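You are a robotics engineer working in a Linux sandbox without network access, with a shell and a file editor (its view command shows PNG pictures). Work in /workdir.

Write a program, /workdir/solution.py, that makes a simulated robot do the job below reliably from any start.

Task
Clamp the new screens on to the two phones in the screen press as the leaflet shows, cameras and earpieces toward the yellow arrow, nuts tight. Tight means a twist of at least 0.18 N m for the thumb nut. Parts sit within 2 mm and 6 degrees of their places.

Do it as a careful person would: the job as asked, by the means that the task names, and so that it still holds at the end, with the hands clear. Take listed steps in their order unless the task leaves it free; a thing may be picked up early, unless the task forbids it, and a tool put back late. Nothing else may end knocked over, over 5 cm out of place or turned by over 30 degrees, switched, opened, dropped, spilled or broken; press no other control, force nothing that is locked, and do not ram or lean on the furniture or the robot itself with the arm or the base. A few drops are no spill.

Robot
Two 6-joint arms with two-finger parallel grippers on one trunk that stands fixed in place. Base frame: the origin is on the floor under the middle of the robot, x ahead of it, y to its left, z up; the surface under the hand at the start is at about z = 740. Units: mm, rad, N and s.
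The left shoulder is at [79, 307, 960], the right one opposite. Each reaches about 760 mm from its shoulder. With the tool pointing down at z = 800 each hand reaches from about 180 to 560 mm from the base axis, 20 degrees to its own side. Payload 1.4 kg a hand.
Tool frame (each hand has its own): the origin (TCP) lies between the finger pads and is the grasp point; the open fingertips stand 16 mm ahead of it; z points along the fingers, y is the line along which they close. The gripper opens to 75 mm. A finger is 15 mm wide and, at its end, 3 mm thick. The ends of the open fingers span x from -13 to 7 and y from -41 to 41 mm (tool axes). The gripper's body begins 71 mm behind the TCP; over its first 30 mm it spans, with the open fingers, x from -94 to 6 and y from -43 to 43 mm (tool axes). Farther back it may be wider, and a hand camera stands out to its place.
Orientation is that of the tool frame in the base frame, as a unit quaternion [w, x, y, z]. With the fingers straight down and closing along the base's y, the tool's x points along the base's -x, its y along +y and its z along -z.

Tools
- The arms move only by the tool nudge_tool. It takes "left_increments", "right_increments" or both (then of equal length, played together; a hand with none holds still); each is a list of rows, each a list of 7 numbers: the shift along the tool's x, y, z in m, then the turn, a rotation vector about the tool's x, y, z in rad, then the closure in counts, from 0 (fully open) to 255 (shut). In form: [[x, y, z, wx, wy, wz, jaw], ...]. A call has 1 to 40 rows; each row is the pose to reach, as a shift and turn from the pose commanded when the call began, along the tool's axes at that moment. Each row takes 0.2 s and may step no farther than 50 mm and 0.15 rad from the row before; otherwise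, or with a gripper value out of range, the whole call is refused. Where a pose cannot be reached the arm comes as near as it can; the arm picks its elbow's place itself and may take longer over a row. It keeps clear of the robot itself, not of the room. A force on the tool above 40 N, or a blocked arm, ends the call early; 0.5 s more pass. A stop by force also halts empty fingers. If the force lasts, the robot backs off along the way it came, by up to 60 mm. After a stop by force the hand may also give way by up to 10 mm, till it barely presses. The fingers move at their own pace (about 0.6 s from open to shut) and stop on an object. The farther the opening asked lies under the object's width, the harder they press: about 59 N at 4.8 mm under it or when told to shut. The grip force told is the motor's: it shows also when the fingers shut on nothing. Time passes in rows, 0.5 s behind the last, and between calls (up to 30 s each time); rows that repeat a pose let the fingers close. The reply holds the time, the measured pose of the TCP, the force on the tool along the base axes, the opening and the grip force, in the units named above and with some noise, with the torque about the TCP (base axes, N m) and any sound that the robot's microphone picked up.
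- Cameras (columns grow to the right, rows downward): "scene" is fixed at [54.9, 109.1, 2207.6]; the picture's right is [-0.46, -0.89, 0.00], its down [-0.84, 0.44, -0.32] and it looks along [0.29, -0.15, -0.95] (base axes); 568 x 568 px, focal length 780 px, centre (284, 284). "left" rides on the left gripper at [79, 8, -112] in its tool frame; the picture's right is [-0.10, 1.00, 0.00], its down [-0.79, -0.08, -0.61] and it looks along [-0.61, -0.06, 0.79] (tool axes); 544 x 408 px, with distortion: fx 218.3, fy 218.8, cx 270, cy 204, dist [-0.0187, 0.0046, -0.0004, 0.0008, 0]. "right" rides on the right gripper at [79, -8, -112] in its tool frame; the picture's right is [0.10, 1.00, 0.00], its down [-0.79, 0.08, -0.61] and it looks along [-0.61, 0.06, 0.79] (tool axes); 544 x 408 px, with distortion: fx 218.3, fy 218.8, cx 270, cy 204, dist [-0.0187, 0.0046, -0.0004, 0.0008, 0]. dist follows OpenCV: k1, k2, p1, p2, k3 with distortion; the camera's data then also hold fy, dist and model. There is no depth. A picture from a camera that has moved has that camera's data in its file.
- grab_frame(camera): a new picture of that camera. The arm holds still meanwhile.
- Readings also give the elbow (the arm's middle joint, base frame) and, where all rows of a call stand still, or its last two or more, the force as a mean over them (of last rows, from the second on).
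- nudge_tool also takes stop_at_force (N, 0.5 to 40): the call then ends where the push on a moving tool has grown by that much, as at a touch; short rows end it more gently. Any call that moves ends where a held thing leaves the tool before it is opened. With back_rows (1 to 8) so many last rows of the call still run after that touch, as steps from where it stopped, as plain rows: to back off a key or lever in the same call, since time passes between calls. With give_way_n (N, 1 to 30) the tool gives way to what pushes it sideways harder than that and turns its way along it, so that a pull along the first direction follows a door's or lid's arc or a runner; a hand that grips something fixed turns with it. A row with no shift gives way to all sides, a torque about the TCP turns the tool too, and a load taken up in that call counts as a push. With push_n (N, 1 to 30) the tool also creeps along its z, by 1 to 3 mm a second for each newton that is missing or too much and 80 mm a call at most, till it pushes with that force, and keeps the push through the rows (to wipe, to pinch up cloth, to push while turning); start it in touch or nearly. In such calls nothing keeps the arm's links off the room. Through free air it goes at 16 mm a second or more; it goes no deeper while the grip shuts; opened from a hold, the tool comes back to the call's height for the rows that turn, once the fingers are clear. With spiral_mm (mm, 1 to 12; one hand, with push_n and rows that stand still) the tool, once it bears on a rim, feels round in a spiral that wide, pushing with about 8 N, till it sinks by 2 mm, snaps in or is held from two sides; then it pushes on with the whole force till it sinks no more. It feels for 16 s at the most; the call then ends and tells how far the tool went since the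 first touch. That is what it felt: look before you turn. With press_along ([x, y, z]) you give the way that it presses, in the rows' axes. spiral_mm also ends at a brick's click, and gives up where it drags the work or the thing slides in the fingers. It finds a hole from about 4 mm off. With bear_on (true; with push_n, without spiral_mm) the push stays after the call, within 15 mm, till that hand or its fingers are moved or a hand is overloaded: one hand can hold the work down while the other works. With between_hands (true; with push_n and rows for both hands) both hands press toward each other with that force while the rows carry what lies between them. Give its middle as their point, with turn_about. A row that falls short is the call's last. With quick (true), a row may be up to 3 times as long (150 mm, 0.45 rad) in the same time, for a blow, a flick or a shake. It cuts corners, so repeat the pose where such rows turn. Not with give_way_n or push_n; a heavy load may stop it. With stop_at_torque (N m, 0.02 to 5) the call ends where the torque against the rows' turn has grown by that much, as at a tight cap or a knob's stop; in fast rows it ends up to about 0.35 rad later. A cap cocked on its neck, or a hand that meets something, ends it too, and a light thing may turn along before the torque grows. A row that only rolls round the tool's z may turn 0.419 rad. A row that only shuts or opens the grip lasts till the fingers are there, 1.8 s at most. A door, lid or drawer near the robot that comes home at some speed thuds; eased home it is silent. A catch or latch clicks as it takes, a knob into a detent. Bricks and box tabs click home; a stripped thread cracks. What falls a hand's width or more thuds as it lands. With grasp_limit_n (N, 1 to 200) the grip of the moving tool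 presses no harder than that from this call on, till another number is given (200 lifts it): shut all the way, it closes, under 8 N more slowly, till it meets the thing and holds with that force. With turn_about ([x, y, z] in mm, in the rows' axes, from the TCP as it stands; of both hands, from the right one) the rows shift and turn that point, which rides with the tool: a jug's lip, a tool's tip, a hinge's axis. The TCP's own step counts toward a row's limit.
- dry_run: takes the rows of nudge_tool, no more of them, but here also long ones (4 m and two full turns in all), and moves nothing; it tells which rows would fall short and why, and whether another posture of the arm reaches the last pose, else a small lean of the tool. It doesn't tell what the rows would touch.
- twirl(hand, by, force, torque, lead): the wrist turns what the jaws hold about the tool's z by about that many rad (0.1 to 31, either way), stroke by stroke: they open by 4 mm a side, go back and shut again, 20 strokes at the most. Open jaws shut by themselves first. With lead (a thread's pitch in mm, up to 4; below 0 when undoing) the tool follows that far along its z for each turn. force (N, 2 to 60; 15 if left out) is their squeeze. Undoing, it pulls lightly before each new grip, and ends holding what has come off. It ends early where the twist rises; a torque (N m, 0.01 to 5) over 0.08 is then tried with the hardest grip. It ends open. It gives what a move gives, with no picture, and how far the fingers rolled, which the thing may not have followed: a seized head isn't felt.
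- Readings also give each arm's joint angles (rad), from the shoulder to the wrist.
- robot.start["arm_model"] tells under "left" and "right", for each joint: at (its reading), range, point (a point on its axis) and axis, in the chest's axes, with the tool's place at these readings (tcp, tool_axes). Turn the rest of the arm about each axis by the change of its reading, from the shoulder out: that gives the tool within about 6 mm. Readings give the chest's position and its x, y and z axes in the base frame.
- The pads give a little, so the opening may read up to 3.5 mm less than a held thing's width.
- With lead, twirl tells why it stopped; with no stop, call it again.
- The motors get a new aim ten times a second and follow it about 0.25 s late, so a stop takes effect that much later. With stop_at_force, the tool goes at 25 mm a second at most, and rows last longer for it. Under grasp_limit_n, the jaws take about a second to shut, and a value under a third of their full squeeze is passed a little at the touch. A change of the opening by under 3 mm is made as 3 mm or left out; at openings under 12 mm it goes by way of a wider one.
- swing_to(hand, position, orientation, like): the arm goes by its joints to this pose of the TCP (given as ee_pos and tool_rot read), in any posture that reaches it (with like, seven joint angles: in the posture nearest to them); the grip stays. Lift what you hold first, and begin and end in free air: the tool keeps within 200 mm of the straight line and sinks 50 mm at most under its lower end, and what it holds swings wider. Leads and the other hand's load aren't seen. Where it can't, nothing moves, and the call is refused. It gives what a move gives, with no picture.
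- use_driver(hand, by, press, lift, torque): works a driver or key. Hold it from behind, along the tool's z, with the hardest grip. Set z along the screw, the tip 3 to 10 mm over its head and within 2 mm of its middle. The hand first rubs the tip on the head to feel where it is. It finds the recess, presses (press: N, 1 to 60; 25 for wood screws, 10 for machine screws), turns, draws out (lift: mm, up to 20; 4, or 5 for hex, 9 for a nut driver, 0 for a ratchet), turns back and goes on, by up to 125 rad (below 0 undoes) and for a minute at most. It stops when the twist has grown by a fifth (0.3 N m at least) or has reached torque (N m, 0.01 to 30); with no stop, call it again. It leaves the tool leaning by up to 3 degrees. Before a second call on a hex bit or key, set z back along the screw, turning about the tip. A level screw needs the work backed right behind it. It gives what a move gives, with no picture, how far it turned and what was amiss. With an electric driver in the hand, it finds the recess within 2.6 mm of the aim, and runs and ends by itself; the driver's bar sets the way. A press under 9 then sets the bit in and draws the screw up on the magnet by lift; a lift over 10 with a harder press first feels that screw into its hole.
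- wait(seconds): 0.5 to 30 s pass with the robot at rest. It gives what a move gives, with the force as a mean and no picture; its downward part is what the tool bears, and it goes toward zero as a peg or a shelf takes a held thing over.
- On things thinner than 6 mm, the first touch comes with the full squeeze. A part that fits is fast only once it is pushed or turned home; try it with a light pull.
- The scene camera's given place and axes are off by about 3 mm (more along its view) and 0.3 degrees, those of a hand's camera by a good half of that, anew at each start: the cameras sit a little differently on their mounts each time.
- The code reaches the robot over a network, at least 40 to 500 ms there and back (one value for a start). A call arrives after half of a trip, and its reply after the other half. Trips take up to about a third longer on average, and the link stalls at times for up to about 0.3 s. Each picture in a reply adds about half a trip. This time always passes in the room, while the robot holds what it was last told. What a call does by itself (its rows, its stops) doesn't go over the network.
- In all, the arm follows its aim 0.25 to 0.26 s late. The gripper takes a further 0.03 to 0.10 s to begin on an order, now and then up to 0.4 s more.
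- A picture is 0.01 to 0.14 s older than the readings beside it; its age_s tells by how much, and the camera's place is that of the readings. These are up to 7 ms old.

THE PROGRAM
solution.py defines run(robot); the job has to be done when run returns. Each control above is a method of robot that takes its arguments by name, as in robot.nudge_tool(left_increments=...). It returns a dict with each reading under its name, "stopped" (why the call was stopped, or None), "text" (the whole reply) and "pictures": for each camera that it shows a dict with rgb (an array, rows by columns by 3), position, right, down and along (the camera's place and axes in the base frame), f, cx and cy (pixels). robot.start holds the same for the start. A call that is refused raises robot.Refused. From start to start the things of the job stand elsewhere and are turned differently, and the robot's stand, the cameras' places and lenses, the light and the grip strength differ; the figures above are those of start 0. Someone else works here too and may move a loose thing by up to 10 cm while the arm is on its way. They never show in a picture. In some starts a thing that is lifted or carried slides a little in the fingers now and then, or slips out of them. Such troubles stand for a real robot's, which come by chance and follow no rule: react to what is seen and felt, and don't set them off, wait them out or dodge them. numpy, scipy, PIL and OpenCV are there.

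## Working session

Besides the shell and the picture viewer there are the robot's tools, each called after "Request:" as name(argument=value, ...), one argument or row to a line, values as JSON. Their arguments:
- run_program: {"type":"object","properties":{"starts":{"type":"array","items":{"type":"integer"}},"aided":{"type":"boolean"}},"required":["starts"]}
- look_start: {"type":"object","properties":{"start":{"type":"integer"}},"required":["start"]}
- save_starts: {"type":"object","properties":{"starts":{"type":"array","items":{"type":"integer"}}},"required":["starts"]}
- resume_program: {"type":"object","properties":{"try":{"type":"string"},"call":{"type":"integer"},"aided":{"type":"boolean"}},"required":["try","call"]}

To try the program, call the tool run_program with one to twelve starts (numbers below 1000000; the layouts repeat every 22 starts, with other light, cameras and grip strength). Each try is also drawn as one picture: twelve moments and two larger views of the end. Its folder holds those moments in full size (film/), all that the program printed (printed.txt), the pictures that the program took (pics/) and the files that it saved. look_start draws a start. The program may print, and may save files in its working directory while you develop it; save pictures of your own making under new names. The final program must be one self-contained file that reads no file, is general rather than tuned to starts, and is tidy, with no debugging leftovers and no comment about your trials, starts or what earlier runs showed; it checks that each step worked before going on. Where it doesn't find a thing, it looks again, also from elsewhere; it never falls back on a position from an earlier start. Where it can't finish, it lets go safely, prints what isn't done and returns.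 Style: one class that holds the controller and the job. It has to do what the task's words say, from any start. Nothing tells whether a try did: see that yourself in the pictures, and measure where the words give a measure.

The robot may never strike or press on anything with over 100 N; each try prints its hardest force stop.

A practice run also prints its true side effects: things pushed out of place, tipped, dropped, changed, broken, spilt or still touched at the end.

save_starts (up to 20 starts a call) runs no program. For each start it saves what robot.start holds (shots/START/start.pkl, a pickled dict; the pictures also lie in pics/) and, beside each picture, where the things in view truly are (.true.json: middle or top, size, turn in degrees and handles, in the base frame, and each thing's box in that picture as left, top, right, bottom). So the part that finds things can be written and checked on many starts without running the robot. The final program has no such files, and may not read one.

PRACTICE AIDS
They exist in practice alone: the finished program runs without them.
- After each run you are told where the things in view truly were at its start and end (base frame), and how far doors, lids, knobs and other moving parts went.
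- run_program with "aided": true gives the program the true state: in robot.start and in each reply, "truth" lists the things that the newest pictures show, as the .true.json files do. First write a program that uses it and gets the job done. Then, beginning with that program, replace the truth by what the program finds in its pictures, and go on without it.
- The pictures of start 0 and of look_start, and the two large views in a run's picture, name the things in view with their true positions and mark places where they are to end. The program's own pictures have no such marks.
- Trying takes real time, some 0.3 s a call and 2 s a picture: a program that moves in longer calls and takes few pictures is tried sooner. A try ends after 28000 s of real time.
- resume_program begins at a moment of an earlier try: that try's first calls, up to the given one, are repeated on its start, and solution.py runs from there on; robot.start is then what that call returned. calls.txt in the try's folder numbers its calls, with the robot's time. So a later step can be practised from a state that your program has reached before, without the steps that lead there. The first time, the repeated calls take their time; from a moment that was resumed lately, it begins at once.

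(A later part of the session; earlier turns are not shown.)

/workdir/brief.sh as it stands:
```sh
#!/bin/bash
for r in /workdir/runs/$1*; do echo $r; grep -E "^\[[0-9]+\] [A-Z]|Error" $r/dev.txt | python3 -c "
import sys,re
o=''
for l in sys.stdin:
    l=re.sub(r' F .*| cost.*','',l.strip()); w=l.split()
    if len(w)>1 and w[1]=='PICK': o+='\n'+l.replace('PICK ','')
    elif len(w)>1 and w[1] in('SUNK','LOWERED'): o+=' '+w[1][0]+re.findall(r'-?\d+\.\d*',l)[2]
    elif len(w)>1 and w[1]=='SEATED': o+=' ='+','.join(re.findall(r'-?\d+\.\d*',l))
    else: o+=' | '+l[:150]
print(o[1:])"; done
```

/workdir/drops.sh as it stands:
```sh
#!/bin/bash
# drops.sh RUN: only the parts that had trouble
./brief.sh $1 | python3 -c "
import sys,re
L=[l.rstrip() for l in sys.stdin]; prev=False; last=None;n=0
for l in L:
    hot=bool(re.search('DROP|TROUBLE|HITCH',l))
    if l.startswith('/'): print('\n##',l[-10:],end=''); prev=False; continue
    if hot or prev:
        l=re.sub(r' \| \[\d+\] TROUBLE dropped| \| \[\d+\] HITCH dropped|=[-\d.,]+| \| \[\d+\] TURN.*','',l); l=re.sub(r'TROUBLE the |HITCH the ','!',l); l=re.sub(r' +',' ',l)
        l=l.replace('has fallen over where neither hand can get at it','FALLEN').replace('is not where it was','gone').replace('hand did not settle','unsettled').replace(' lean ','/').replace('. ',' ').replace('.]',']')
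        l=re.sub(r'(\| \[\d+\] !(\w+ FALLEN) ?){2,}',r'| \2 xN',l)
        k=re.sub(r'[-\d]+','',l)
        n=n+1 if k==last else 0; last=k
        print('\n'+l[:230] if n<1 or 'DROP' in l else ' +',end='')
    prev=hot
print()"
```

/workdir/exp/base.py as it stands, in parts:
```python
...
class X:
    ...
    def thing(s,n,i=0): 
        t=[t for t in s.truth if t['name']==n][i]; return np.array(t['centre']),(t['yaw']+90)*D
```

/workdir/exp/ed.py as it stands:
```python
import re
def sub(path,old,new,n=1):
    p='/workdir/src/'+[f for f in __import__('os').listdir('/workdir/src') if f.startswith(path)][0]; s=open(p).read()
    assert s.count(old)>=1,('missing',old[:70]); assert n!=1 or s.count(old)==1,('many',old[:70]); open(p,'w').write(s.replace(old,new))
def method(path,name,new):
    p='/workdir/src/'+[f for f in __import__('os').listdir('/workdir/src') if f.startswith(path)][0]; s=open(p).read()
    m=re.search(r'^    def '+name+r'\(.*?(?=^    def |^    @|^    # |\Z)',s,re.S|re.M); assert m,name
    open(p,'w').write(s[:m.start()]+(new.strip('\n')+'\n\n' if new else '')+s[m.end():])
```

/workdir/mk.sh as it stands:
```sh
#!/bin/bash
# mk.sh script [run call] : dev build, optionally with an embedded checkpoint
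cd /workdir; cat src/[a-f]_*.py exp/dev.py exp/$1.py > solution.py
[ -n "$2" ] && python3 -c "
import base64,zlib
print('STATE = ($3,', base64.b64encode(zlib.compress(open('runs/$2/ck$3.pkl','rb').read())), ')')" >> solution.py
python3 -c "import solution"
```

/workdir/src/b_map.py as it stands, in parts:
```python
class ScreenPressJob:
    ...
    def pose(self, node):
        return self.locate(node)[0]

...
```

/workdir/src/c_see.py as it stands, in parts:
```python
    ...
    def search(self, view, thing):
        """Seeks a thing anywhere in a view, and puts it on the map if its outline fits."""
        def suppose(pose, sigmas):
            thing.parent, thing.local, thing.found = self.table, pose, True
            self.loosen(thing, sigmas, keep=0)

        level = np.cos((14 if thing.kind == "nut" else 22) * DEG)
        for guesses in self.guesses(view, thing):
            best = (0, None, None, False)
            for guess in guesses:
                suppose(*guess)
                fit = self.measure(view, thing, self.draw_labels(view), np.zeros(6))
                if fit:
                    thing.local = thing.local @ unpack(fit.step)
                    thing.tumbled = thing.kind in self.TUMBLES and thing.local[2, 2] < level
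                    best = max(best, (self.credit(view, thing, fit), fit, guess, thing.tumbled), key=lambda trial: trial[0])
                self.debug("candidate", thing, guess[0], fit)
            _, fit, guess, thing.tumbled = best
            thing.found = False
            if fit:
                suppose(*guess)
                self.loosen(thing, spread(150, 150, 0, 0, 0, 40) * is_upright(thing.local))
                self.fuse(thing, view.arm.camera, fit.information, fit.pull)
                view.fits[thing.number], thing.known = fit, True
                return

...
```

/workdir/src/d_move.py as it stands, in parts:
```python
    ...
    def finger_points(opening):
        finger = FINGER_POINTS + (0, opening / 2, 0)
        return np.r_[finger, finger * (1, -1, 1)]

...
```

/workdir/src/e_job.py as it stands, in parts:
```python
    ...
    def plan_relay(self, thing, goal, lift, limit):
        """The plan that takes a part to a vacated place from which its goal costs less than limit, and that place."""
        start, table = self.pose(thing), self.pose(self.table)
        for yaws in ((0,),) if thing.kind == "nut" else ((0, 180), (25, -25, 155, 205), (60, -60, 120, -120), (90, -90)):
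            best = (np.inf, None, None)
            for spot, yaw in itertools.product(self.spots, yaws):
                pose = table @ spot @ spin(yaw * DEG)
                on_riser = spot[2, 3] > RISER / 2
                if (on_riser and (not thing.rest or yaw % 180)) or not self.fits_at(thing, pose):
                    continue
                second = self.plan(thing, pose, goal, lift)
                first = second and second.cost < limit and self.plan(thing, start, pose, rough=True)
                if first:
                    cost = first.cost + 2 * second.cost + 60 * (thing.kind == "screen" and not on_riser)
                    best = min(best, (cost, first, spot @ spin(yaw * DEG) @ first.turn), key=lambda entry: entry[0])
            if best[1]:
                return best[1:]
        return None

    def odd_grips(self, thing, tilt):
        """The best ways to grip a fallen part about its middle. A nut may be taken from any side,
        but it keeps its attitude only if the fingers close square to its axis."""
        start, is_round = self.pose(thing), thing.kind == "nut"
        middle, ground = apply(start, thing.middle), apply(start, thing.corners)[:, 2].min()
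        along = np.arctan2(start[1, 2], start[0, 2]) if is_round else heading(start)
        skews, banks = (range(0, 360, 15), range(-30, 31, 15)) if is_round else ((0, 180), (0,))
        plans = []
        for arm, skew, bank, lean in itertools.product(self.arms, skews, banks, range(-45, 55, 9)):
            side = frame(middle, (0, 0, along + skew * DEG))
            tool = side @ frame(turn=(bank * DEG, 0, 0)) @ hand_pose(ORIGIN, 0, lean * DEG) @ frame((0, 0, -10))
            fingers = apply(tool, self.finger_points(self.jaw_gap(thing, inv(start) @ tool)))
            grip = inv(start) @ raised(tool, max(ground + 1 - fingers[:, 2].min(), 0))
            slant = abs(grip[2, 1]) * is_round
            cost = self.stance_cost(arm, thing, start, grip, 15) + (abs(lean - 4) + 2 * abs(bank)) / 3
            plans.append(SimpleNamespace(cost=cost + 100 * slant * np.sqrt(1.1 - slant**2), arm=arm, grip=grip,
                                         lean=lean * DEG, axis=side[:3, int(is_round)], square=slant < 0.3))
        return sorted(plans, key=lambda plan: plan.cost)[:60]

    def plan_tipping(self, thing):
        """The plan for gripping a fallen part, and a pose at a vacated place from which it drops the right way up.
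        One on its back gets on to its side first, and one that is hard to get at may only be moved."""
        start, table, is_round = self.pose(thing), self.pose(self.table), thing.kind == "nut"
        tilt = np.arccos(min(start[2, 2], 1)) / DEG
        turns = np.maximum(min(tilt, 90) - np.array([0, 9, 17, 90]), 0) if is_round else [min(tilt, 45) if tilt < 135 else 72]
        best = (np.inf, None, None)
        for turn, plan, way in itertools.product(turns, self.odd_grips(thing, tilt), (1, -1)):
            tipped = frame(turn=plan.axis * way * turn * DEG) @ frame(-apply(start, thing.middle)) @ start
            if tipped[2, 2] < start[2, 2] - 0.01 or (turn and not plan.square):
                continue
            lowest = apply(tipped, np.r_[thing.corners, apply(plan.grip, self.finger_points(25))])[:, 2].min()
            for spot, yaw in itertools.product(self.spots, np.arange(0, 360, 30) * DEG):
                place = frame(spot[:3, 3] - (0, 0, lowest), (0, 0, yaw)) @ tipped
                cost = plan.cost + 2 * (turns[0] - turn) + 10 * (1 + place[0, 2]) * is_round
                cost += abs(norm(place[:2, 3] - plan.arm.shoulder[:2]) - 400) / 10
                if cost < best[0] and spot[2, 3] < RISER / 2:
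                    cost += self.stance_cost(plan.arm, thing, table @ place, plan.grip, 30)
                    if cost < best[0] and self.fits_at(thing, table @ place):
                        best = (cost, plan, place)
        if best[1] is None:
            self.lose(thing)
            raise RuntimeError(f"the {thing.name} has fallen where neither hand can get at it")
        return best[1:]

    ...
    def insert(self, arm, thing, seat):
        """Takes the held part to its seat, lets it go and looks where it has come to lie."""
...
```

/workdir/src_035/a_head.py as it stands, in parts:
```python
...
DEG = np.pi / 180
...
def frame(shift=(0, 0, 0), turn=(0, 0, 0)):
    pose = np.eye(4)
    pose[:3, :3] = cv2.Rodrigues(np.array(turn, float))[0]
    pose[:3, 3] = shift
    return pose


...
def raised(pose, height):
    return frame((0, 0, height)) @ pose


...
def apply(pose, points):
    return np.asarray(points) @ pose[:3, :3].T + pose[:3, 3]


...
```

Request:
run_program(
  starts=[0,3,6,7,9,11,13,18],
  aided=true,
)

```text
start 0: the program ran to its end; ended at 776 s after 333 calls; force stops 0; side effects: none; picture: runs/037_start0/film.png
truly, at the start (base frame, mm): screen press middle [492.0, -148.0, 771.0], turned -97.0 degrees; blue phone mould middle [515.0, 20.0, 751.0], turned -92.0 degrees; screenless blue phone middle [349.0, 159.0, 754.0], turned -87.0 degrees; black phone screen middle [501.0, 168.0, 752.0], turned -87.0 degrees; pressure pad middle [340.0, 21.0, 744.0], turned -85.0 degrees; pressure bar middle [278.0, -133.0, 745.0], turned 0.0 degrees; red phone mould middle [524.0, -315.0, 751.0], turned -98.0 degrees; screenless red phone middle [429.0, -431.0, 754.0], turned -102.0 degrees; white phone screen middle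 [578.0, -463.0, 752.0], turned -102.0 degrees; pressure pad middle [341.0, -296.0, 744.0], turned -81.0 degrees; pressure bar middle [333.0, -136.0, 745.0], turned -3.0 degrees; thumb nut middle [665.0, 45.0, 748.0], turned -115.0 degrees; thumb nut middle [646.0, -8.0, 748.0], turned -46.0 degrees; thumb nut middle [664.0, -205.0, 748.0], turned 51.0 degrees; thumb nut middle [657.0, -312.0, 748.0], turned 178.0 degrees; return box right front ear middle [368.0, 414.0, 742.0], turned to 0.0 degrees (shut 90.0, open 0.0)
truly, at the end (base frame, mm): screen press middle [492.0, -148.0, 771.0], turned -97.0 degrees; blue phone mould middle [497.0, -102.0, 765.0], turned -97.0 degrees; screenless blue phone middle [497.0, -102.0, 765.0], turned -97.0 degrees; black phone screen middle [497.0, -102.0, 770.0], turned -97.0 degrees; pressure pad middle [497.0, -102.0, 775.0], turned -97.0 degrees; pressure bar middle [468.0, -145.0, 768.0], turned -97.0 degrees; red phone mould middle [486.0, -194.0, 765.0], turned -97.0 degrees; screenless red phone middle [486.0, -193.0, 765.0], turned -97.0 degrees; white phone screen middle [486.0, -193.0, 770.0], turned -97.0 degrees; pressure pad middle [486.0, -193.0, 775.0], turned -97.0 degrees; pressure bar middle [333.0, -136.0, 745.0], turned -3.0 degrees; thumb nut middle [665.0, 45.0, 748.0], turned -115.0 degrees; thumb nut middle [646.0, -8.0, 748.0], turned -46.0 degrees; thumb nut middle [664.0, -205.0, 748.0], turned 51.0 degrees; thumb nut middle [657.0, -312.0, 748.0], turned 178.0 degrees; return box right front ear middle [368.0, 414.0, 742.0], turned to 0.0 degrees (shut 90.0, open 0.0)
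truly, parts that move: return box right front ear turns from 90 (shut) to 0 (open) degrees: 0 at the start, 0 to 0 on the way, 0 at the end; return box inner wall turns from 90 (shut) to 0 (open) degrees: 0 at the start, 0 to 0 on the way, 0 at the end
Giving up: the bar has fallen where neither hand can get at it.
calls 333 real 835 cpu 163

start 3: the program ran to its end; ended at 1144 s after 478 calls; force stops 0; side effects: none; picture: runs/037_start3/film.png
truly, at the start (base frame, mm): screen press middle [451.0, -200.0, 778.0], turned -102.0 degrees; blue phone mould middle [542.0, -54.0, 757.0], turned -114.0 degrees; screenless blue phone middle [463.0, 112.0, 761.0], turned -104.0 degrees; black phone screen middle [610.0, 75.0, 759.0], turned -104.0 degrees; pressure pad middle [339.0, -16.0, 750.0], turned -80.0 degrees; pressure bar middle [256.0, -164.0, 751.0], turned -11.0 degrees; red phone mould middle [461.0, -355.0, 757.0], turned -96.0 degrees; screenless red phone middle [256.0, -435.0, 761.0], turned -103.0 degrees; white phone screen middle [404.0, -469.0, 759.0], turned -103.0 degrees; pressure pad middle [252.0, -325.0, 750.0], turned -108.0 degrees; pressure bar middle [311.0, -172.0, 751.0], turned -8.0 degrees; thumb nut middle [606.0, -212.0, 754.0], turned 142.0 degrees; thumb nut middle [596.0, -343.0, 754.0], turned -91.0 degrees; thumb nut middle [584.0, -288.0, 754.0], turned -136.0 degrees; thumb nut middle [541.0, -467.0, 754.0], turned -62.0 degrees; beige parts mat middle [330.0, -452.0, 752.0], turned -103.0 degrees
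truly, at the end (base frame, mm): screen press middle [451.0, -200.0, 778.0], turned -102.0 degrees; blue phone mould middle [461.0, -155.0, 771.0], turned -102.0 degrees; screenless blue phone middle [461.0, -156.0, 772.0], turned -102.0 degrees; black phone screen middle [461.0, -155.0, 776.0], turned -102.0 degrees; pressure pad middle [461.0, -156.0, 781.0], turned -102.0 degrees; pressure bar middle [256.0, -164.0, 751.0], turned -11.0 degrees; red phone mould middle [441.0, -245.0, 771.0], turned -102.0 degrees; screenless red phone middle [441.0, -245.0, 772.0], turned -102.0 degrees; white phone screen middle [441.0, -245.0, 776.0], turned -102.0 degrees; pressure pad middle [441.0, -245.0, 781.0], turned -102.0 degrees; pressure bar middle [387.0, -159.0, 783.0], turned -56.0 degrees; thumb nut middle [606.0, -212.0, 754.0], turned 142.0 degrees; thumb nut middle [596.0, -343.0, 754.0], turned -91.0 degrees; thumb nut middle [584.0, -288.0, 754.0], turned -136.0 degrees; thumb nut middle [541.0, -467.0, 754.0], turned -62.0 degrees; beige parts mat middle [330.0, -453.0, 752.0], turned -103.0 degrees
truly, parts that move: return box inner wall turns from 90 (shut) to 0 (open) degrees: 0 at the start, 0 to 0 on the way, 0 at the end
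Giving up: the bar has fallen where neither hand can get at it.
calls 478 real 1079 cpu 113

start 6: the program ran to its end; ended at 1416 s after 652 calls; force stops 0; side effects: none; picture: runs/037_start6/film.png
truly, at the start (base frame, mm): screen press middle [420.0, -162.0, 765.0], turned -8.0 degrees; blue phone mould middle [502.0, -5.0, 745.0], turned -96.0 degrees; screenless blue phone middle [417.0, 127.0, 748.0], turned -90.0 degrees; black phone screen middle [569.0, 128.0, 746.0], turned -90.0 degrees; pressure pad middle [314.0, 19.0, 738.0], turned -112.0 degrees; pressure bar middle [203.0, -136.0, 739.0], turned -1.0 degrees; red phone mould middle [419.0, -314.0, 745.0], turned -99.0 degrees; screenless red phone middle [247.0, -412.0, 748.0], turned -98.0 degrees; white phone screen middle [398.0, -434.0, 746.0], turned -98.0 degrees; pressure pad middle [221.0, -281.0, 738.0], turned -98.0 degrees; pressure bar middle [291.0, -128.0, 739.0], turned -1.0 degrees; thumb nut middle [579.0, -104.0, 742.0], turned -106.0 degrees; thumb nut middle [547.0, -174.0, 742.0], turned -90.0 degrees; thumb nut middle [560.0, -322.0, 742.0], turned -163.0 degrees; thumb nut middle [439.0, -530.0, 742.0], turned 34.0 degrees; beige parts mat middle [322.0, -423.0, 740.0], turned -98.0 degrees
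truly, at the end (base frame, mm): screen press middle [420.0, -162.0, 765.0], turned -8.0 degrees; blue phone mould middle [374.0, -157.0, 759.0], turned -8.0 degrees; screenless blue phone middle [375.0, -156.0, 759.0], turned -8.0 degrees; black phone screen middle [374.0, -157.0, 764.0], turned -8.0 degrees; pressure pad middle [465.0, -169.0, 769.0], turned 172.0 degrees; pressure bar middle [374.0, -156.0, 777.0], turned -8.0 degrees; red phone mould middle [465.0, -169.0, 759.0], turned -8.0 degrees; screenless red phone middle [465.0, -168.0, 759.0], turned -8.0 degrees; white phone screen middle [465.0, -169.0, 764.0], turned -8.0 degrees; pressure pad middle [374.0, -156.0, 769.0], turned -8.0 degrees; pressure bar middle [465.0, -169.0, 777.0], turned -8.0 degrees; thumb nut middle [477.0, -90.0, 796.0], turned -83.0 degrees; thumb nut middle [386.0, -77.0, 796.0], turned 71.0 degrees; thumb nut middle [454.0, -248.0, 796.0], turned -175.0 degrees; thumb nut middle [363.0, -235.0, 796.0], turned 116.0 degrees; beige parts mat middle [322.0, -423.0, 740.0], turned -98.0 degrees
truly, parts that move: return box right front ear turns from 90 (shut) to 0 (open) degrees: 0 at the start, 0 to 0 on the way, 0 at the end; return box inner wall turns from 90 (shut) to 0 (open) degrees: 0 at the start, 0 to 0 on the way, 0 at the end
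Both screens are clamped on, and all four nuts are tight.
calls 652 real 1464 cpu 123

start 7: the program ran to its end; ended at 714 s after 306 calls; force stops 0; side effects: none; picture: runs/037_start7/film.png
truly, at the start (base frame, mm): screen press middle [397.0, -122.0, 771.0], turned -99.0 degrees; blue phone mould middle [510.0, 240.0, 750.0], turned 78.0 degrees; screenless blue phone middle [321.0, 164.0, 754.0], turned -99.0 degrees; black phone screen middle [471.0, 140.0, 752.0], turned -99.0 degrees; pressure pad middle [399.0, 30.0, 743.0], turned 88.0 degrees; pressure bar middle [214.0, -50.0, 744.0], turned -11.0 degrees; red phone mould middle [410.0, -269.0, 750.0], turned -98.0 degrees; screenless red phone middle [231.0, -418.0, 754.0], turned -87.0 degrees; white phone screen middle [383.0, -409.0, 752.0], turned -87.0 degrees; pressure pad middle [241.0, -247.0, 743.0], turned -99.0 degrees; pressure bar middle [265.0, -81.0, 744.0], turned -10.0 degrees; thumb nut middle [573.0, -141.0, 747.0], turned -93.0 degrees; thumb nut middle [520.0, 14.0, 747.0], turned 2.0 degrees; thumb nut middle [542.0, -219.0, 747.0], turned -146.0 degrees; thumb nut middle [527.0, -332.0, 747.0], turned 163.0 degrees; green cable box middle [351.0, 342.0, 751.0], turned -102.0 degrees
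truly, at the end (base frame, mm): screen press middle [397.0, -122.0, 771.0], turned -99.0 degrees; blue phone mould middle [404.0, -76.0, 764.0], turned 81.0 degrees; screenless blue phone middle [404.0, -76.0, 765.0], turned -99.0 degrees; black phone screen middle [404.0, -76.0, 769.0], turned -99.0 degrees; pressure pad middle [404.0, -76.0, 774.0], turned 81.0 degrees; pressure bar middle [214.0, -50.0, 744.0], turned -11.0 degrees; red phone mould middle [389.0, -168.0, 764.0], turned -99.0 degrees; screenless red phone middle [389.0, -168.0, 765.0], turned -99.0 degrees; white phone screen middle [389.0, -168.0, 769.0], turned -99.0 degrees; pressure pad middle [389.0, -168.0, 774.0], turned -99.0 degrees; pressure bar middle [392.0, -127.0, 768.0], turned 80.0 degrees; thumb nut middle [573.0, -141.0, 747.0], turned -93.0 degrees; thumb nut middle [520.0, 14.0, 747.0], turned 2.0 degrees; thumb nut middle [542.0, -219.0, 747.0], turned -146.0 degrees; thumb nut middle [527.0, -332.0, 747.0], turned 163.0 degrees; beige parts mat middle [307.0, -413.0, 745.0], turned -87.0 degrees
truly, parts that move: return box right front ear turns from 90 (shut) to 0 (open) degrees: 0 at the start, 0 to 0 on the way, 0 at the end
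Giving up: the bar has fallen where neither hand can get at it.
calls 306 real 717 cpu 115

start 9: the program ran to its end; ended at 1739 s after 644 calls; force stops 0; side effects: none; picture: runs/037_start9/film.png
truly, at the start (base frame, mm): screen press middle [449.0, -138.0, 764.0], turned -104.0 degrees; blue phone mould middle [510.0, 25.0, 743.0], turned -100.0 degrees; screenless blue phone middle [472.0, 181.0, 747.0], turned -90.0 degrees; black phone screen middle [624.0, 182.0, 745.0], turned -90.0 degrees; pressure pad middle [310.0, 60.0, 736.0], turned -105.0 degrees; pressure bar middle [244.0, -72.0, 738.0], turned -5.0 degrees; red phone mould middle [459.0, -287.0, 743.0], turned -100.0 degrees; screenless red phone middle [264.0, -426.0, 747.0], turned -84.0 degrees; white phone screen middle [415.0, -411.0, 745.0], turned -84.0 degrees; pressure pad middle [267.0, -260.0, 736.0], turned -90.0 degrees; pressure bar middle [303.0, -98.0, 738.0], turned -16.0 degrees; thumb nut middle [629.0, -57.0, 741.0], turned -123.0 degrees; thumb nut middle [583.0, -218.0, 741.0], turned -75.0 degrees; thumb nut middle [668.0, 31.0, 741.0], turned -40.0 degrees; thumb nut middle [615.0, -168.0, 741.0], turned 115.0 degrees; green cable box middle [409.0, 338.0, 745.0], turned -103.0 degrees
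truly, at the end (base frame, mm): screen press middle [449.0, -138.0, 764.0], turned -104.0 degrees; blue phone mould middle [460.0, -94.0, 757.0], turned -104.0 degrees; screenless blue phone middle [459.0, -93.0, 758.0], turned -104.0 degrees; black phone screen middle [460.0, -93.0, 762.0], turned -104.0 degrees; pressure pad middle [459.0, -93.0, 767.0], turned 76.0 degrees; pressure bar middle [459.0, -94.0, 776.0], turned -104.0 degrees; red phone mould middle [437.0, -184.0, 757.0], turned -104.0 degrees; screenless red phone middle [437.0, -183.0, 758.0], turned -104.0 degrees; white phone screen middle [437.0, -183.0, 762.0], turned -104.0 degrees; pressure pad middle [437.0, -184.0, 767.0], turned -104.0 degrees; pressure bar middle [437.0, -183.0, 776.0], turned -104.0 degrees; thumb nut middle [538.0, -113.0, 794.0], turned 5.0 degrees; thumb nut middle [515.0, -202.0, 794.0], turned -155.0 degrees; thumb nut middle [382.0, -75.0, 794.0], turned -114.0 degrees; thumb nut middle [360.0, -164.0, 794.0], turned -113.0 degrees; beige parts mat middle [339.0, -419.0, 738.0], turned -84.0 degrees
truly, parts that move: return box right front ear turns from 90 (shut) to 0 (open) degrees: 0 at the start, 0 to 0 on the way, 0 at the end; return box inner wall turns from 90 (shut) to 0 (open) degrees: 0 at the start, 0 to 0 on the way, 0 at the end
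Both screens are clamped on, and all four nuts are tight.
calls 644 real 1749 cpu 181

start 11: the program ran to its end; ended at 630 s after 274 calls; force stops 0; side effects: none; picture: runs/037_start11/film.png
truly, at the start (base frame, mm): screen press middle [421.0, -76.0, 771.0], turned -92.0 degrees; blue phone mould middle [460.0, 66.0, 750.0], turned -95.0 degrees; screenless blue phone middle [325.0, 194.0, 754.0], turned -90.0 degrees; black phone screen middle [477.0, 193.0, 752.0], turned -90.0 degrees; pressure pad middle [270.0, 80.0, 743.0], turned -100.0 degrees; pressure bar middle [226.0, -77.0, 745.0], turned -6.0 degrees; red phone mould middle [489.0, -231.0, 750.0], turned -90.0 degrees; screenless red phone middle [290.0, -339.0, 754.0], turned -96.0 degrees; white phone screen middle [441.0, -355.0, 752.0], turned -96.0 degrees; pressure pad middle [305.0, -232.0, 743.0], turned -98.0 degrees; pressure bar middle [278.0, -72.0, 745.0], turned -2.0 degrees; thumb nut middle [607.0, 146.0, 748.0], turned -71.0 degrees; thumb nut middle [583.0, -322.0, 748.0], turned 83.0 degrees; thumb nut middle [597.0, 6.0, 748.0], turned 161.0 degrees; thumb nut middle [606.0, -104.0, 748.0], turned 166.0 degrees; green cable box middle [314.0, 377.0, 752.0], turned -94.0 degrees
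truly, at the end (base frame, mm): screen press middle [421.0, -76.0, 771.0], turned -92.0 degrees; blue phone mould middle [422.0, -31.0, 764.0], turned -92.0 degrees; screenless blue phone middle [422.0, -31.0, 765.0], turned -92.0 degrees; black phone screen middle [422.0, -31.0, 770.0], turned -91.0 degrees; pressure pad middle [422.0, -31.0, 775.0], turned -92.0 degrees; pressure bar middle [226.0, -77.0, 745.0], turned -6.0 degrees; red phone mould middle [420.0, -123.0, 764.0], turned -92.0 degrees; screenless red phone middle [420.0, -123.0, 765.0], turned -92.0 degrees; white phone screen middle [420.0, -123.0, 770.0], turned -92.0 degrees; pressure pad middle [419.0, -123.0, 775.0], turned -92.0 degrees; pressure bar middle [417.0, -82.0, 769.0], turned 89.0 degrees; thumb nut middle [607.0, 146.0, 748.0], turned -71.0 degrees; thumb nut middle [583.0, -322.0, 748.0], turned 83.0 degrees; thumb nut middle [597.0, 6.0, 748.0], turned 161.0 degrees; thumb nut middle [606.0, -104.0, 748.0], turned 166.0 degrees; green cable box middle [314.0, 377.0, 752.0], turned -94.0 degrees
Giving up: the bar has fallen where neither hand can get at it.
calls 274 real 592 cpu 67

start 13: the program ran to its end; ended at 1629 s after 628 calls; force stops 0; side effects: none; picture: runs/037_start13/film.png
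truly, at the start (base frame, mm): screen press middle [409.0, -101.0, 775.0], turned -99.0 degrees; blue phone mould middle [471.0, 93.0, 754.0], turned -101.0 degrees; screenless blue phone middle [394.0, 226.0, 758.0], turned -103.0 degrees; black phone screen middle [542.0, 193.0, 756.0], turned -103.0 degrees; pressure pad middle [270.0, 74.0, 747.0], turned -93.0 degrees; pressure bar middle [223.0, -87.0, 749.0], turned -7.0 degrees; red phone mould middle [508.0, -288.0, 754.0], turned -102.0 degrees; screenless red phone middle [364.0, -383.0, 758.0], turned -108.0 degrees; white phone screen middle [509.0, -430.0, 756.0], turned -108.0 degrees; pressure pad middle [233.0, -246.0, 747.0], turned 89.0 degrees; pressure bar middle [273.0, -79.0, 749.0], turned -8.0 degrees; thumb nut middle [610.0, 11.0, 752.0], turned -42.0 degrees; thumb nut middle [527.0, -216.0, 752.0], turned -89.0 degrees; thumb nut middle [549.0, -134.0, 752.0], turned -67.0 degrees; thumb nut middle [605.0, -76.0, 752.0], turned 73.0 degrees; green cable box middle [357.0, 364.0, 756.0], turned -101.0 degrees
truly, at the end (base frame, mm): screen press middle [409.0, -101.0, 775.0], turned -99.0 degrees; blue phone mould middle [416.0, -56.0, 768.0], turned -99.0 degrees; screenless blue phone middle [416.0, -56.0, 769.0], turned -99.0 degrees; black phone screen middle [417.0, -56.0, 774.0], turned -99.0 degrees; pressure pad middle [417.0, -56.0, 778.0], turned -99.0 degrees; pressure bar middle [402.0, -147.0, 787.0], turned -99.0 degrees; red phone mould middle [402.0, -147.0, 768.0], turned -99.0 degrees; screenless red phone middle [402.0, -147.0, 769.0], turned -99.0 degrees; white phone screen middle [402.0, -147.0, 774.0], turned -99.0 degrees; pressure pad middle [402.0,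 -147.0, 778.0], turned 81.0 degrees; pressure bar middle [416.0, -56.0, 787.0], turned -99.0 degrees; thumb nut middle [352.0, 46.0, 752.0], turned 4.0 degrees; thumb nut middle [323.0, -134.0, 806.0], turned 179.0 degrees; thumb nut middle [481.0, -159.0, 806.0], turned 6.0 degrees; thumb nut middle [495.0, -68.0, 806.0], turned 35.0 degrees; green cable box middle [357.0, 364.0, 756.0], turned -101.0 degrees
truly, parts that move: return box right front ear turns from 90 (shut) to 0 (open) degrees: 0 at the start, 0 to 0 on the way, 0 at the end
Giving up: a part does not stay in its place.
calls 628 real 1818 cpu 471

start 18: the program ran to its end; ended at 1033 s after 452 calls; force stops 0; side effects: none; picture: runs/037_start18/film.png
truly, at the start (base frame, mm): screen press middle [433.0, -213.0, 774.0], turned -100.0 degrees; blue phone mould middle [507.0, -56.0, 754.0], turned -99.0 degrees; screenless blue phone middle [449.0, 67.0, 757.0], turned -102.0 degrees; black phone screen middle [598.0, 36.0, 755.0], turned -102.0 degrees; pressure pad middle [333.0, -24.0, 747.0], turned -111.0 degrees; pressure bar middle [239.0, -182.0, 748.0], turned -14.0 degrees; red phone mould middle [417.0, -378.0, 754.0], turned -107.0 degrees; screenless red phone middle [289.0, -491.0, 757.0], turned -112.0 degrees; white phone screen middle [430.0, -549.0, 755.0], turned -112.0 degrees; pressure pad middle [229.0, -344.0, 747.0], turned -99.0 degrees; pressure bar middle [294.0, -179.0, 748.0], turned -14.0 degrees; thumb nut middle [586.0, -291.0, 751.0], turned -103.0 degrees; thumb nut middle [554.0, -383.0, 751.0], turned 158.0 degrees; thumb nut middle [590.0, -188.0, 751.0], turned 16.0 degrees; thumb nut middle [593.0, -243.0, 751.0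], turned -100.0 degrees; beige parts mat middle [359.0, -520.0, 749.0], turned -112.0 degrees
truly, at the end (base frame, mm): screen press middle [432.0, -213.0, 774.0], turned -100.0 degrees; blue phone mould middle [440.0, -168.0, 768.0], turned -100.0 degrees; screenless blue phone middle [440.0, -168.0, 768.0], turned -101.0 degrees; black phone screen middle [441.0, -168.0, 773.0], turned -100.0 degrees; pressure pad middle [440.0, -168.0, 778.0], turned -100.0 degrees; pressure bar middle [424.0, -258.0, 786.0], turned -101.0 degrees; red phone mould middle [424.0, -258.0, 768.0], turned -101.0 degrees; screenless red phone middle [424.0, -258.0, 768.0], turned -101.0 degrees; white phone screen middle [423.0, -258.0, 773.0], turned -101.0 degrees; pressure pad middle [424.0, -258.0, 778.0], turned -100.0 degrees; pressure bar middle [440.0, -168.0, 786.0], turned -100.0 degrees; thumb nut middle [503.0, -272.0, 805.0], turned -7.0 degrees; thumb nut middle [345.0, -243.0, 805.0], turned -175.0 degrees; thumb nut middle [520.0, -182.0, 805.0], turned 0.0 degrees; thumb nut middle [362.0, -153.0, 805.0], turned -113.0 degrees; beige parts mat middle [359.0, -520.0, 749.0], turned -112.0 degrees
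truly, parts that move: return box inner wall turns from 90 (shut) to 0 (open) degrees: 0 at the start, 0 to 0 on the way, 0 at the end
Both screens are clamped on, and all four nuts are tight.
calls 452 real 1148 cpu 151
```

```bash
cd /workdir && grep -H "DROP bar" runs/037*/dev.txt | sed 's/runs.037_//; s/.dev.txt//' | tr '\n' ';'; ./drops.sh 037_start13 | tail -12; for s in 0 3 7 11; do grep -m1 "has fallen" runs/037_start$s/dev.txt; done
```

```text
start0:[298] DROP bar [ -8. -42.  77.];start11:[237] DROP bar [-3. 44. 73.];start13:[291] DROP bar [-14.  44.  74.];start18:[206] DROP bar [-33.  42.  75.];start3:[443] DROP bar [-48.  36.  74.];start6:[334] DROP bar [  2. -42.  75.];start6:[392] DROP bar [ 2. 47. 74.];start7:[269] DROP bar [-2. 43. 75.];start9:[412] DROP bar [-30.  54.  75.];[163] white screen right/5 | [178] DROP white screen [ 13 -137 26]
[181] white screen right/0 L2.9 
[224] pad right/0 | [229] !pad gone
[233] pad right/10 L0.7 
[252] pad right/-10 | [259] DROP pad [ -51 -142 27]
[262] pad right/5 L1.5 
[282] bar right/5 | [291] DROP bar [-14 44 74]
[294] bar right/5 S-7.2 L0.3 
[412] nut right/30 | [421] DROP nut [127 55 61]
[424] nut right/20 S-5.3 L-0.4 
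[452] nut left/35 | [466] DROP nut [-79 45 74]
[470] nut left/9 | [477] DOWN [350 44 16]
[301] TROUBLE the bar has fallen where neither hand can get at it
[446] TROUBLE the bar has fallen where neither hand can get at it
[274] TROUBLE the bar has fallen where neither hand can get at it
[242] TROUBLE the bar has fallen where neither hand can get at it
```

```bash
cd /workdir && python3 - <<'E'
import glob,re
for f in sorted(glob.glob('runs/*/dev.txt')):
    if f[5:8] in('033','034','037'): continue
    name=None; rows=0; out=[]; last=None
    for l in open(f):
        m=re.match(r'\[(\d+)\]\s+(.*)',l)
        if not m: continue
        k,t=int(m[1]),m[2]
        if t.startswith('PICK'): name=re.split(r' (left|right)',t[5:])[0]; rows=0; n=0
        if t.startswith('jaws 0 '): rows=0; n=0
        if t.startswith('drive'): n=int(t.split()[2]); rows+=n
        if 'left the tool' in t and k!=last:
            last=k; out.append(f"{name} {rows-n}+{re.search(r'row (\d+)',t)[1]}/{n}")
    if out: print(f[5:-8],'; '.join(out))
E
./brief.sh 037_start13 | tail -12 | cut -c1-200
```

```text
026_start27 red phone 0+11/29
026_start29 white screen 0+18/25; pad 9+17/19; nut 0+8/51; nut 0+40/52
026_start30 red mould 0+10/15; blue phone 46+7/10
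026_start34 blue mould 0+7/26
026_start43 blue phone 0+16/28
027_start28 red phone 0+15/35; white screen 0+6/30; white screen 0+10/30; black screen 226+11/10
027_start30 nut 0+13/55
027_start34 blue phone 0+23/24; pad 0+13/25
031_start45 black screen 536+4/10; pad 0+12/28
031_start49 pad 0+28/29
031_start56 red mould 0+17/18
032_start52 nut 0+6/38
035_start37 pad 21+11/20
035_start39 blue phone 0+17/32; white screen 0+12/21
035_start41 red mould 0+10/15; white screen 0+20/21; nut 0+15/30
035_start74 red mould 0+7/15; blue mould 0+10/16
035_start80 red mould 0+11/19; white screen 20+9/12; nut 0+18/20
036_start80 nut 0+4/54
[452] nut left lean 35 | [466] DROP nut [-79.  45.  74.] | [466] HITCH dropped | [466] TROUBLE dropped
[470] nut left lean 9 | [477] DOWN [350.  44.  16.]
[486] nut left lean 0 | [492] DOWN [350.  44.  16.]
[501] nut left lean 0 | [507] DOWN [350.  44.  16.]
[515] nut left lean 0 | [521] DOWN [350.  44.  16.]
[529] nut left lean 0 | [535] DOWN [350.  44.  16.]
[544] nut left lean 0 | [550] DOWN [350.  44.  16.]
[558] nut left lean 9 | [564] DOWN [350.  44.  16.]
[572] nut left lean 9 | [578] DOWN [350.  44.  16.]
[586] nut left lean 0 | [592] DOWN [350.  44.  16.]
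[600] nut left lean 0 | [606] DOWN [350.  44.  16.]
[614] nut left lean 0 | [620] DOWN [350.  44.  16.]
```

```bash
cd /workdir && python3 exp/srch.py 037_start13 470 486 501; awk -F'[][]' '($2>=486 && $2<=501)' runs/037_start13/dev.txt | grep -v "cand\|drive" | cut -c1-150; python3 exp/ov.py 037_start13:490,492,496,501
```

```text
470 nut ([373.0, -52.0, 53.0], [0.0, 0.0, -1.0]) 85 3s 0.95,0.67,1.0,0,179 0.78,0.57,1.0,4,1 0.77,0.54,1.0,4,45 0.73,0.48,1.0,3,74
     left 9 2 [349.9  43.5  15.7] [-0.  0. -1.] [ 0.2 -0.  -1. ] 37s
486 nut ([352.0, 44.0, 2.0], [0.0, 0.0, -1.0]) 112 3s 0.99,0.63,1.0,5,178 0.88,0.50,1.0,2,36 0.81,0.53,1.0,2,0 0.78,0.45,1.0,2,83
     left 0 1 [350.   43.5  15.9] [-0.  0. -1.] [ 0. -0. -1.] 35s
501 nut ([351.0, 44.0, 5.0], [-0.0, 0.0, -1.0]) 104 3s 1.00,0.62,1.0,4,179 0.88,0.56,1.0,7,1 0.87,0.50,1.0,2,36 0.80,0.46,1.0,0,83
     left 0 1 [349.9  43.6  15.7] [-0. -0. -1.] [ 0.  0. -1.] 35s
[486]       see pre:0.87/1 bar:1.00/1 blumou:0.71/0 pad:0.93/0 bar:0.97/0M 
[486] PICK nut left lean 0 cost 1 [ 0.  -0.3 -0.7] at [352.3  44.1 754.3]
[488]       see nut:0.91/1 pre:0.99/0 bar:0.92/0 blumou:0.87/0 
[490]       see nut:0.84/1 
[490]    servo tool [-0.5 -0.6  0.3  1.1  0.3 -0.1] 0.9
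[491]    jaws 0 27.0 22.9
[492]       see nut:0.89/0 [  0.    0.8   0.1   0.1  -1.1 -82.9]
[492] DOWN [350.  44.  16.]
[495]       see nut:0.99/0 blumou:0.73/0 bar:0.99/0 [ -0.1   0.9   0.2   0.1  -1.  -82.9]
[497]       see nut:0.98/0 blumou:0.92/0 bar:1.00/0 [ -0.    0.9   0.2   0.1  -1.  -82.9]
[497]    servo nut [ 1.9  1.1 -0.3  0.1 -0.  -0.1] 0.6
[498]    jaws 42.0 41.9 0.0
[501]       see pre:0.87/1 bar:1.00/1 blumou:0.60/0 pad:1.00/0 bar:0.96/0M 
[501] PICK nut left lean 0 cost 1 [ 0.1 -0.1 -0.8] at [351.1  44.4 758.1]
```

View /workdir/v/a.png

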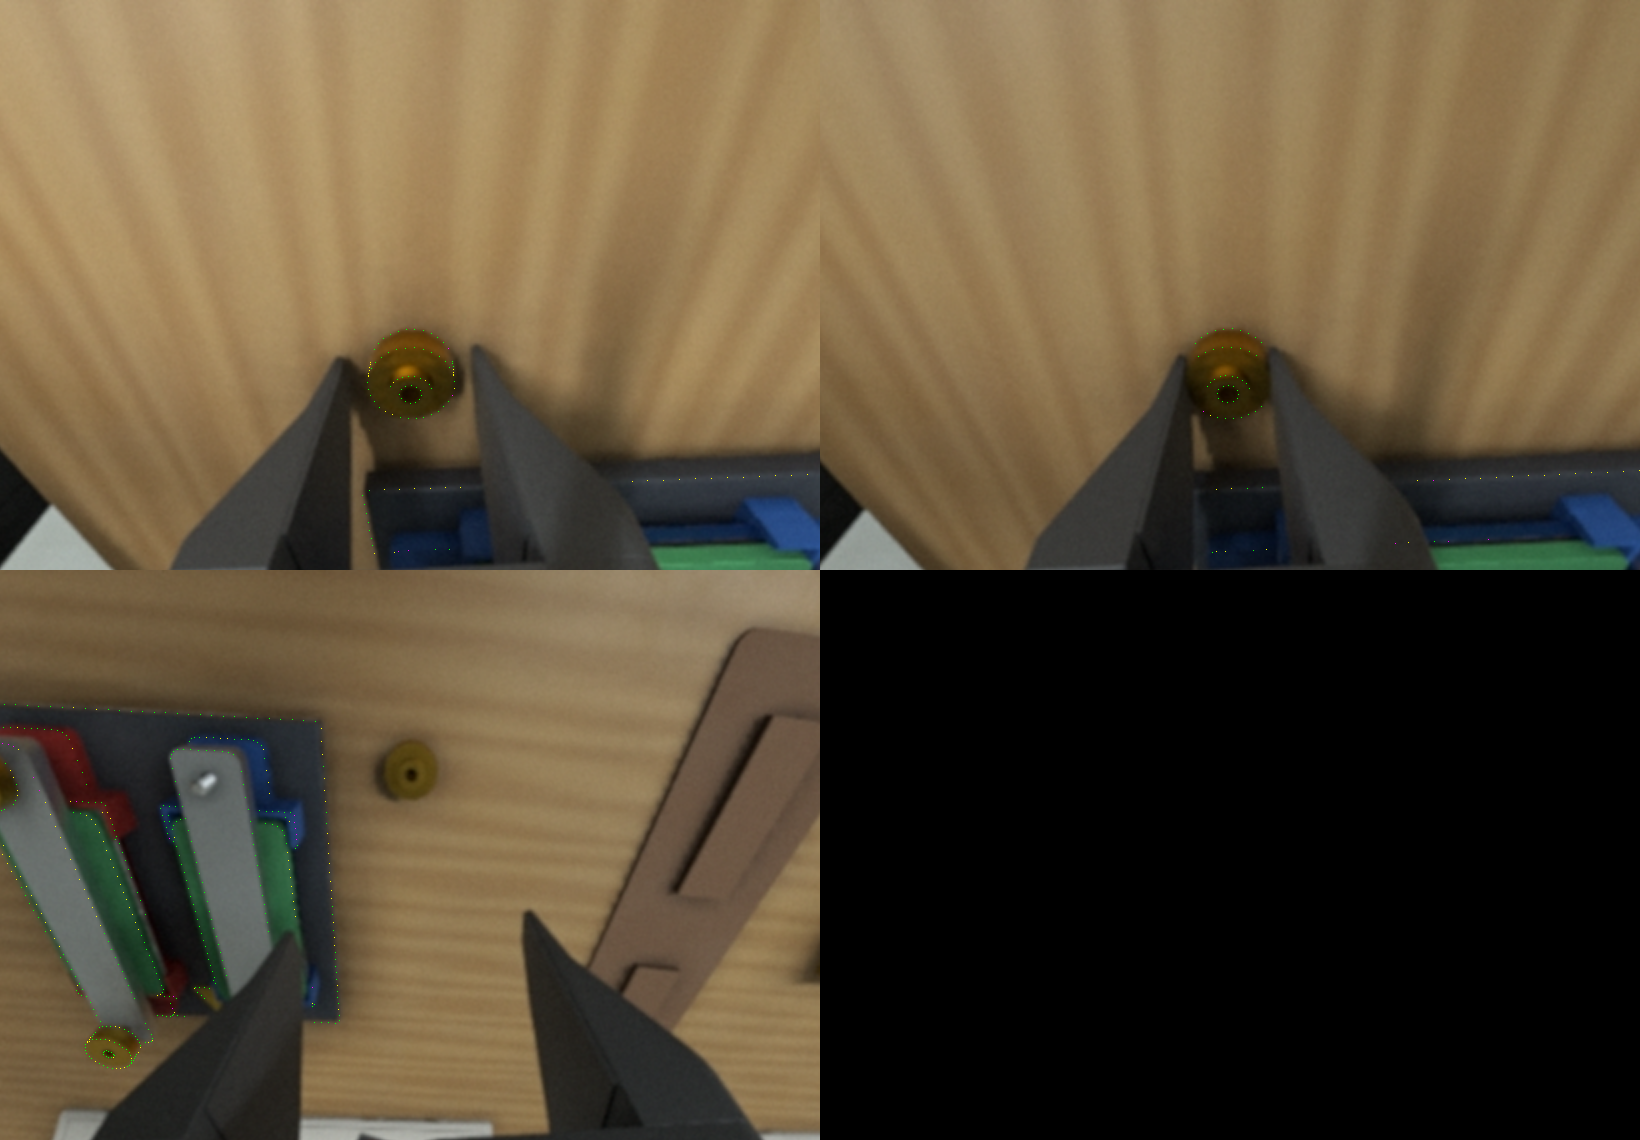

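```bash
cd /workdir && python3 - <<'E'
import sys; sys.path.insert(0,'exp')
from ed import *
sub('e','''    def odd_grips(self, thing, tilt):
        """The best ways to grip''','''    def odd_grips(self, thing):
        """The ways to grip''')
sub('e','''        return sorted(plans, key=lambda plan: plan.cost)[:60]
''','''        return sorted((plan for plan in plans if plan.cost < np.inf), key=lambda plan: plan.cost)

    def tippings(self, thing, plans, turn):
        """The plans that allow a fallen part to be turned this far toward upright, each with the part's attitude after that."""
        start = self.pose(thing)
        for plan, way in itertools.product(plans, (1, -1) if turn else (1,)):
            tipped = frame(turn=plan.axis * way * turn * DEG) @ frame(-apply(start, thing.middle)) @ start
            if tipped[2, 2] > start[2, 2] - 0.01 and (tipped @ plan.grip)[2, 2] < -0.54 and (plan.square or not turn):
                lowest = apply(tipped, np.r_[thing.corners, apply(plan.grip, self.finger_points(25))])[:, 2].min()
                yield plan, raised(tipped, -lowest)
''')
sub('e','''        best = (np.inf, None, None)
        for turn, plan, way in itertools.product(turns, self.odd_grips(thing, tilt), (1, -1)):
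            tipped = frame(turn=plan.axis * way * turn * DEG) @ frame(-apply(start, thing.middle)) @ start
            if tipped[2, 2] < start[2, 2] - 0.01 or (turn and not plan.square):
                continue
            lowest = apply(tipped, np.r_[thing.corners, apply(plan.grip, self.finger_points(25))])[:, 2].min()
            for spot, yaw in itertools.product(self.spots, np.arange(0, 360, 30) * DEG):
                place = frame(spot[:3, 3] - (0, 0, lowest), (0, 0, yaw)) @ tipped
''','''        best, plans = (np.inf, None, None), self.odd_grips(thing)
        for turn in turns:
            tippings = itertools.islice(self.tippings(thing, plans, turn), 100)
            for (plan, tipped), spot, yaw in itertools.product(tippings, self.spots, np.arange(0, 360, 30) * DEG):
                place = frame(spot[:3, 3], (0, 0, yaw)) @ tipped
''')
sub('e','''        start, table, is_round = self.pose(thing), self.pose(self.table), thing.kind == "nut"
        tilt = np.arccos(min(start[2, 2], 1)) / DEG''','''        table, is_round = self.pose(self.table), thing.kind == "nut"
        tilt = np.arccos(np.clip(self.pose(thing)[2, 2], -1, 1)) / DEG''')
E
./mk.sh x5;  OMP_NUM_THREADS=1 python3 exp/nutcov.py 035_start80 40 & python3 exp/srch.py 037_start13 470 486; python3 exp/srch.py 037_start0 301;  python3 exp/srch.py 037_start3 446; python3 exp/srch.py 037_start7 274; python3 exp/srch.py 037_start11 242; wait; python3 exp/ov.py 037_start0:301 037_start3:446 037_start7:274 037_start11:242
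```

```text
035_start80 {'P': 11, 'p': 0, 'T': 12, 't': 0, 'M': 15, 'm': 2, '-': 0} 2.7/7s []
470 nut ([373.0, -52.0, 53.0], [0.0, 0.0, -1.0]) 85 2s 0.95,0.67,1.0,0,179 0.78,0.57,1.0,4,1 0.77,0.54,1.0,4,45 0.73,0.48,1.0,3,74
     left 54 17 [358.   50.   13.2] [-0.8 -0.6  0. ] [-0.5 -0.4 -0.8] 11s
486 nut ([352.0, 44.0, 2.0], [0.0, 0.0, -1.0]) 112 3s 0.99,0.63,1.0,5,178 0.88,0.50,1.0,2,36 0.81,0.53,1.0,2,0 0.78,0.45,1.0,2,83
     left -36 14 [224.9 -77.5  13.8] [-0.4 -0.9  0. ] [-0.3 -0.7 -0.6] 9s
301 bar ([464.0, -145.0, 33.0], [0.1, 0.7, 0.7]) 164 4s 0.93,0.57,0.7,4,47 0.90,0.53,0.5,7,101 0.64,0.31,0.7,7,13
     the bar has fallen where neither hand can get at it
446 bar ([390.0, -158.0, 36.0], [-0.4, 0.1, 0.9]) 150 4s 1.00,0.78,0.5,15,23 1.00,0.77,0.5,18,20 0.73,0.54,0.6,7,90
     the bar has fallen where neither hand can get at it
274 bar ([394.0, -128.0, 32.0], [0.2, 1.0, -0.1]) 52 3s 0.89,0.58,0.8,4,93 0.65,0.36,0.8,5,11 0.53,0.28,0.9,2,29
     the bar has fallen where neither hand can get at it
242 bar ([419.0, -81.0, 26.0], [-0.0, -1.0, -0.0]) 28 2s 0.86,0.59,0.9,10,92 0.62,0.47,0.7,2,9 0.45,0.37,0.9,2,45
     the bar has fallen where neither hand can get at it
Still running in the background as job /tmp/bash_jobs.1000/f7ce29c6a4e0 (pid 12757).
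```

View /workdir/v/a.png

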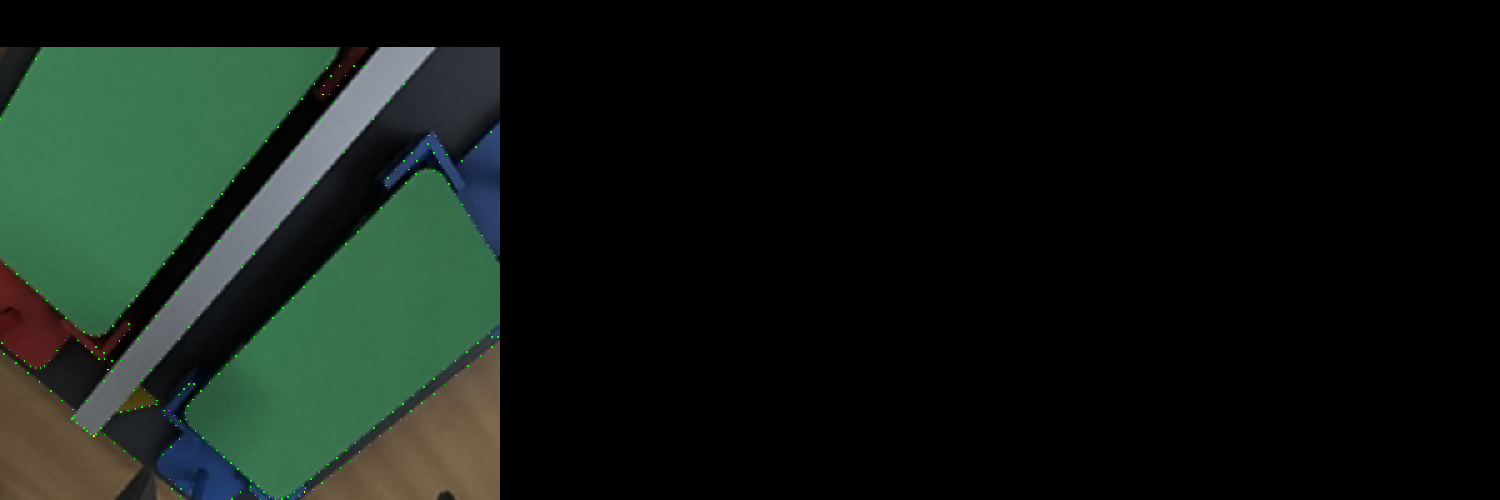

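```bash
cd /workdir && kill -- -$(cat /tmp/bash_jobs.1000/f7ce29c6a4e0/pid) 2>/dev/null; python3 - <<'E'
import sys; sys.path.insert(0,'exp')
from ed import *
sub('e','''        skews, banks = (range(0, 360, 15), range(-30, 31, 15)) if is_round else ((0, 180), (0,))
        plans = []
        for arm, skew, bank, lean in itertools.product(self.arms, skews, banks, range(-45, 55, 9)):
            side = frame(middle, (0, 0, along + skew * DEG))
''','''        variants = (range(0, 360, 15), range(-30, 31, 15), [0]) if is_round else ([0, 180], [0], [0, 6, 10, 14])
        plans = []
        for arm, lean, skew, bank, height in itertools.product(self.arms, range(-45, 55, 9), *variants):
            side = frame(middle + (0, 0, height), (0, 0, along + skew * DEG))
''')
sub('e','''+ (abs(lean - 4) + 2 * abs(bank)) / 3''','''+ (abs(lean - 4) + 2 * abs(bank)) / 3 + 4 * height''')
sub('c','''        level = np.cos((14 if thing.kind == "nut" else 22) * DEG)
''','')
sub('c','''                    thing.tumbled = thing.kind in self.TUMBLES and thing.local[2, 2] < level
''','''                    _, roll, level = thing.local[2, :3]
                    thing.tumbled = thing.kind in self.TUMBLES and (abs(roll) > 0.37 or level < 0.97 * (thing.kind == "nut"))
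''')
E
./mk.sh x5; python3 exp/srch.py 037_start0 301 & python3 exp/srch.py 037_start3 446; wait; python3 exp/srch.py 037_start7 274 & python3 exp/srch.py 037_start11 242; wait
```

```text
446 bar ([390.0, -158.0, 36.0], [-0.4, 0.1, 0.9]) 150 5s 1.00,0.78,0.5,15,23 1.00,0.77,0.5,18,20 0.73,0.54,0.6,7,90
301 bar ([464.0, -145.0, 33.0], [0.1, 0.7, 0.7]) 164 5s 0.93,0.57,0.7,4,47 0.90,0.53,0.5,7,101 0.64,0.31,0.7,7,13
     right 0 44 [340.2  22.4   2.8] [-0.  0.  1.] [-0.3  0.7 -0.7] 0s
242 bar ([419.0, -81.0, 26.0], [-0.0, -1.0, -0.0]) 28 2s 0.86,0.59,0.9,10,92 0.62,0.47,0.7,2,9 0.45,0.37,0.9,2,45
     the bar has fallen where neither hand can get at it
274 bar ([394.0, -128.0, 32.0], [0.2, 1.0, -0.1]) 52 3s 0.89,0.58,0.8,4,93 0.65,0.36,0.8,5,11 0.53,0.28,0.9,2,29
     right 0 45 [ 410.3 -273.5   11.9] [0.1 0.7 0.7] [ 0.1  0.7 -0.7] 0s
```

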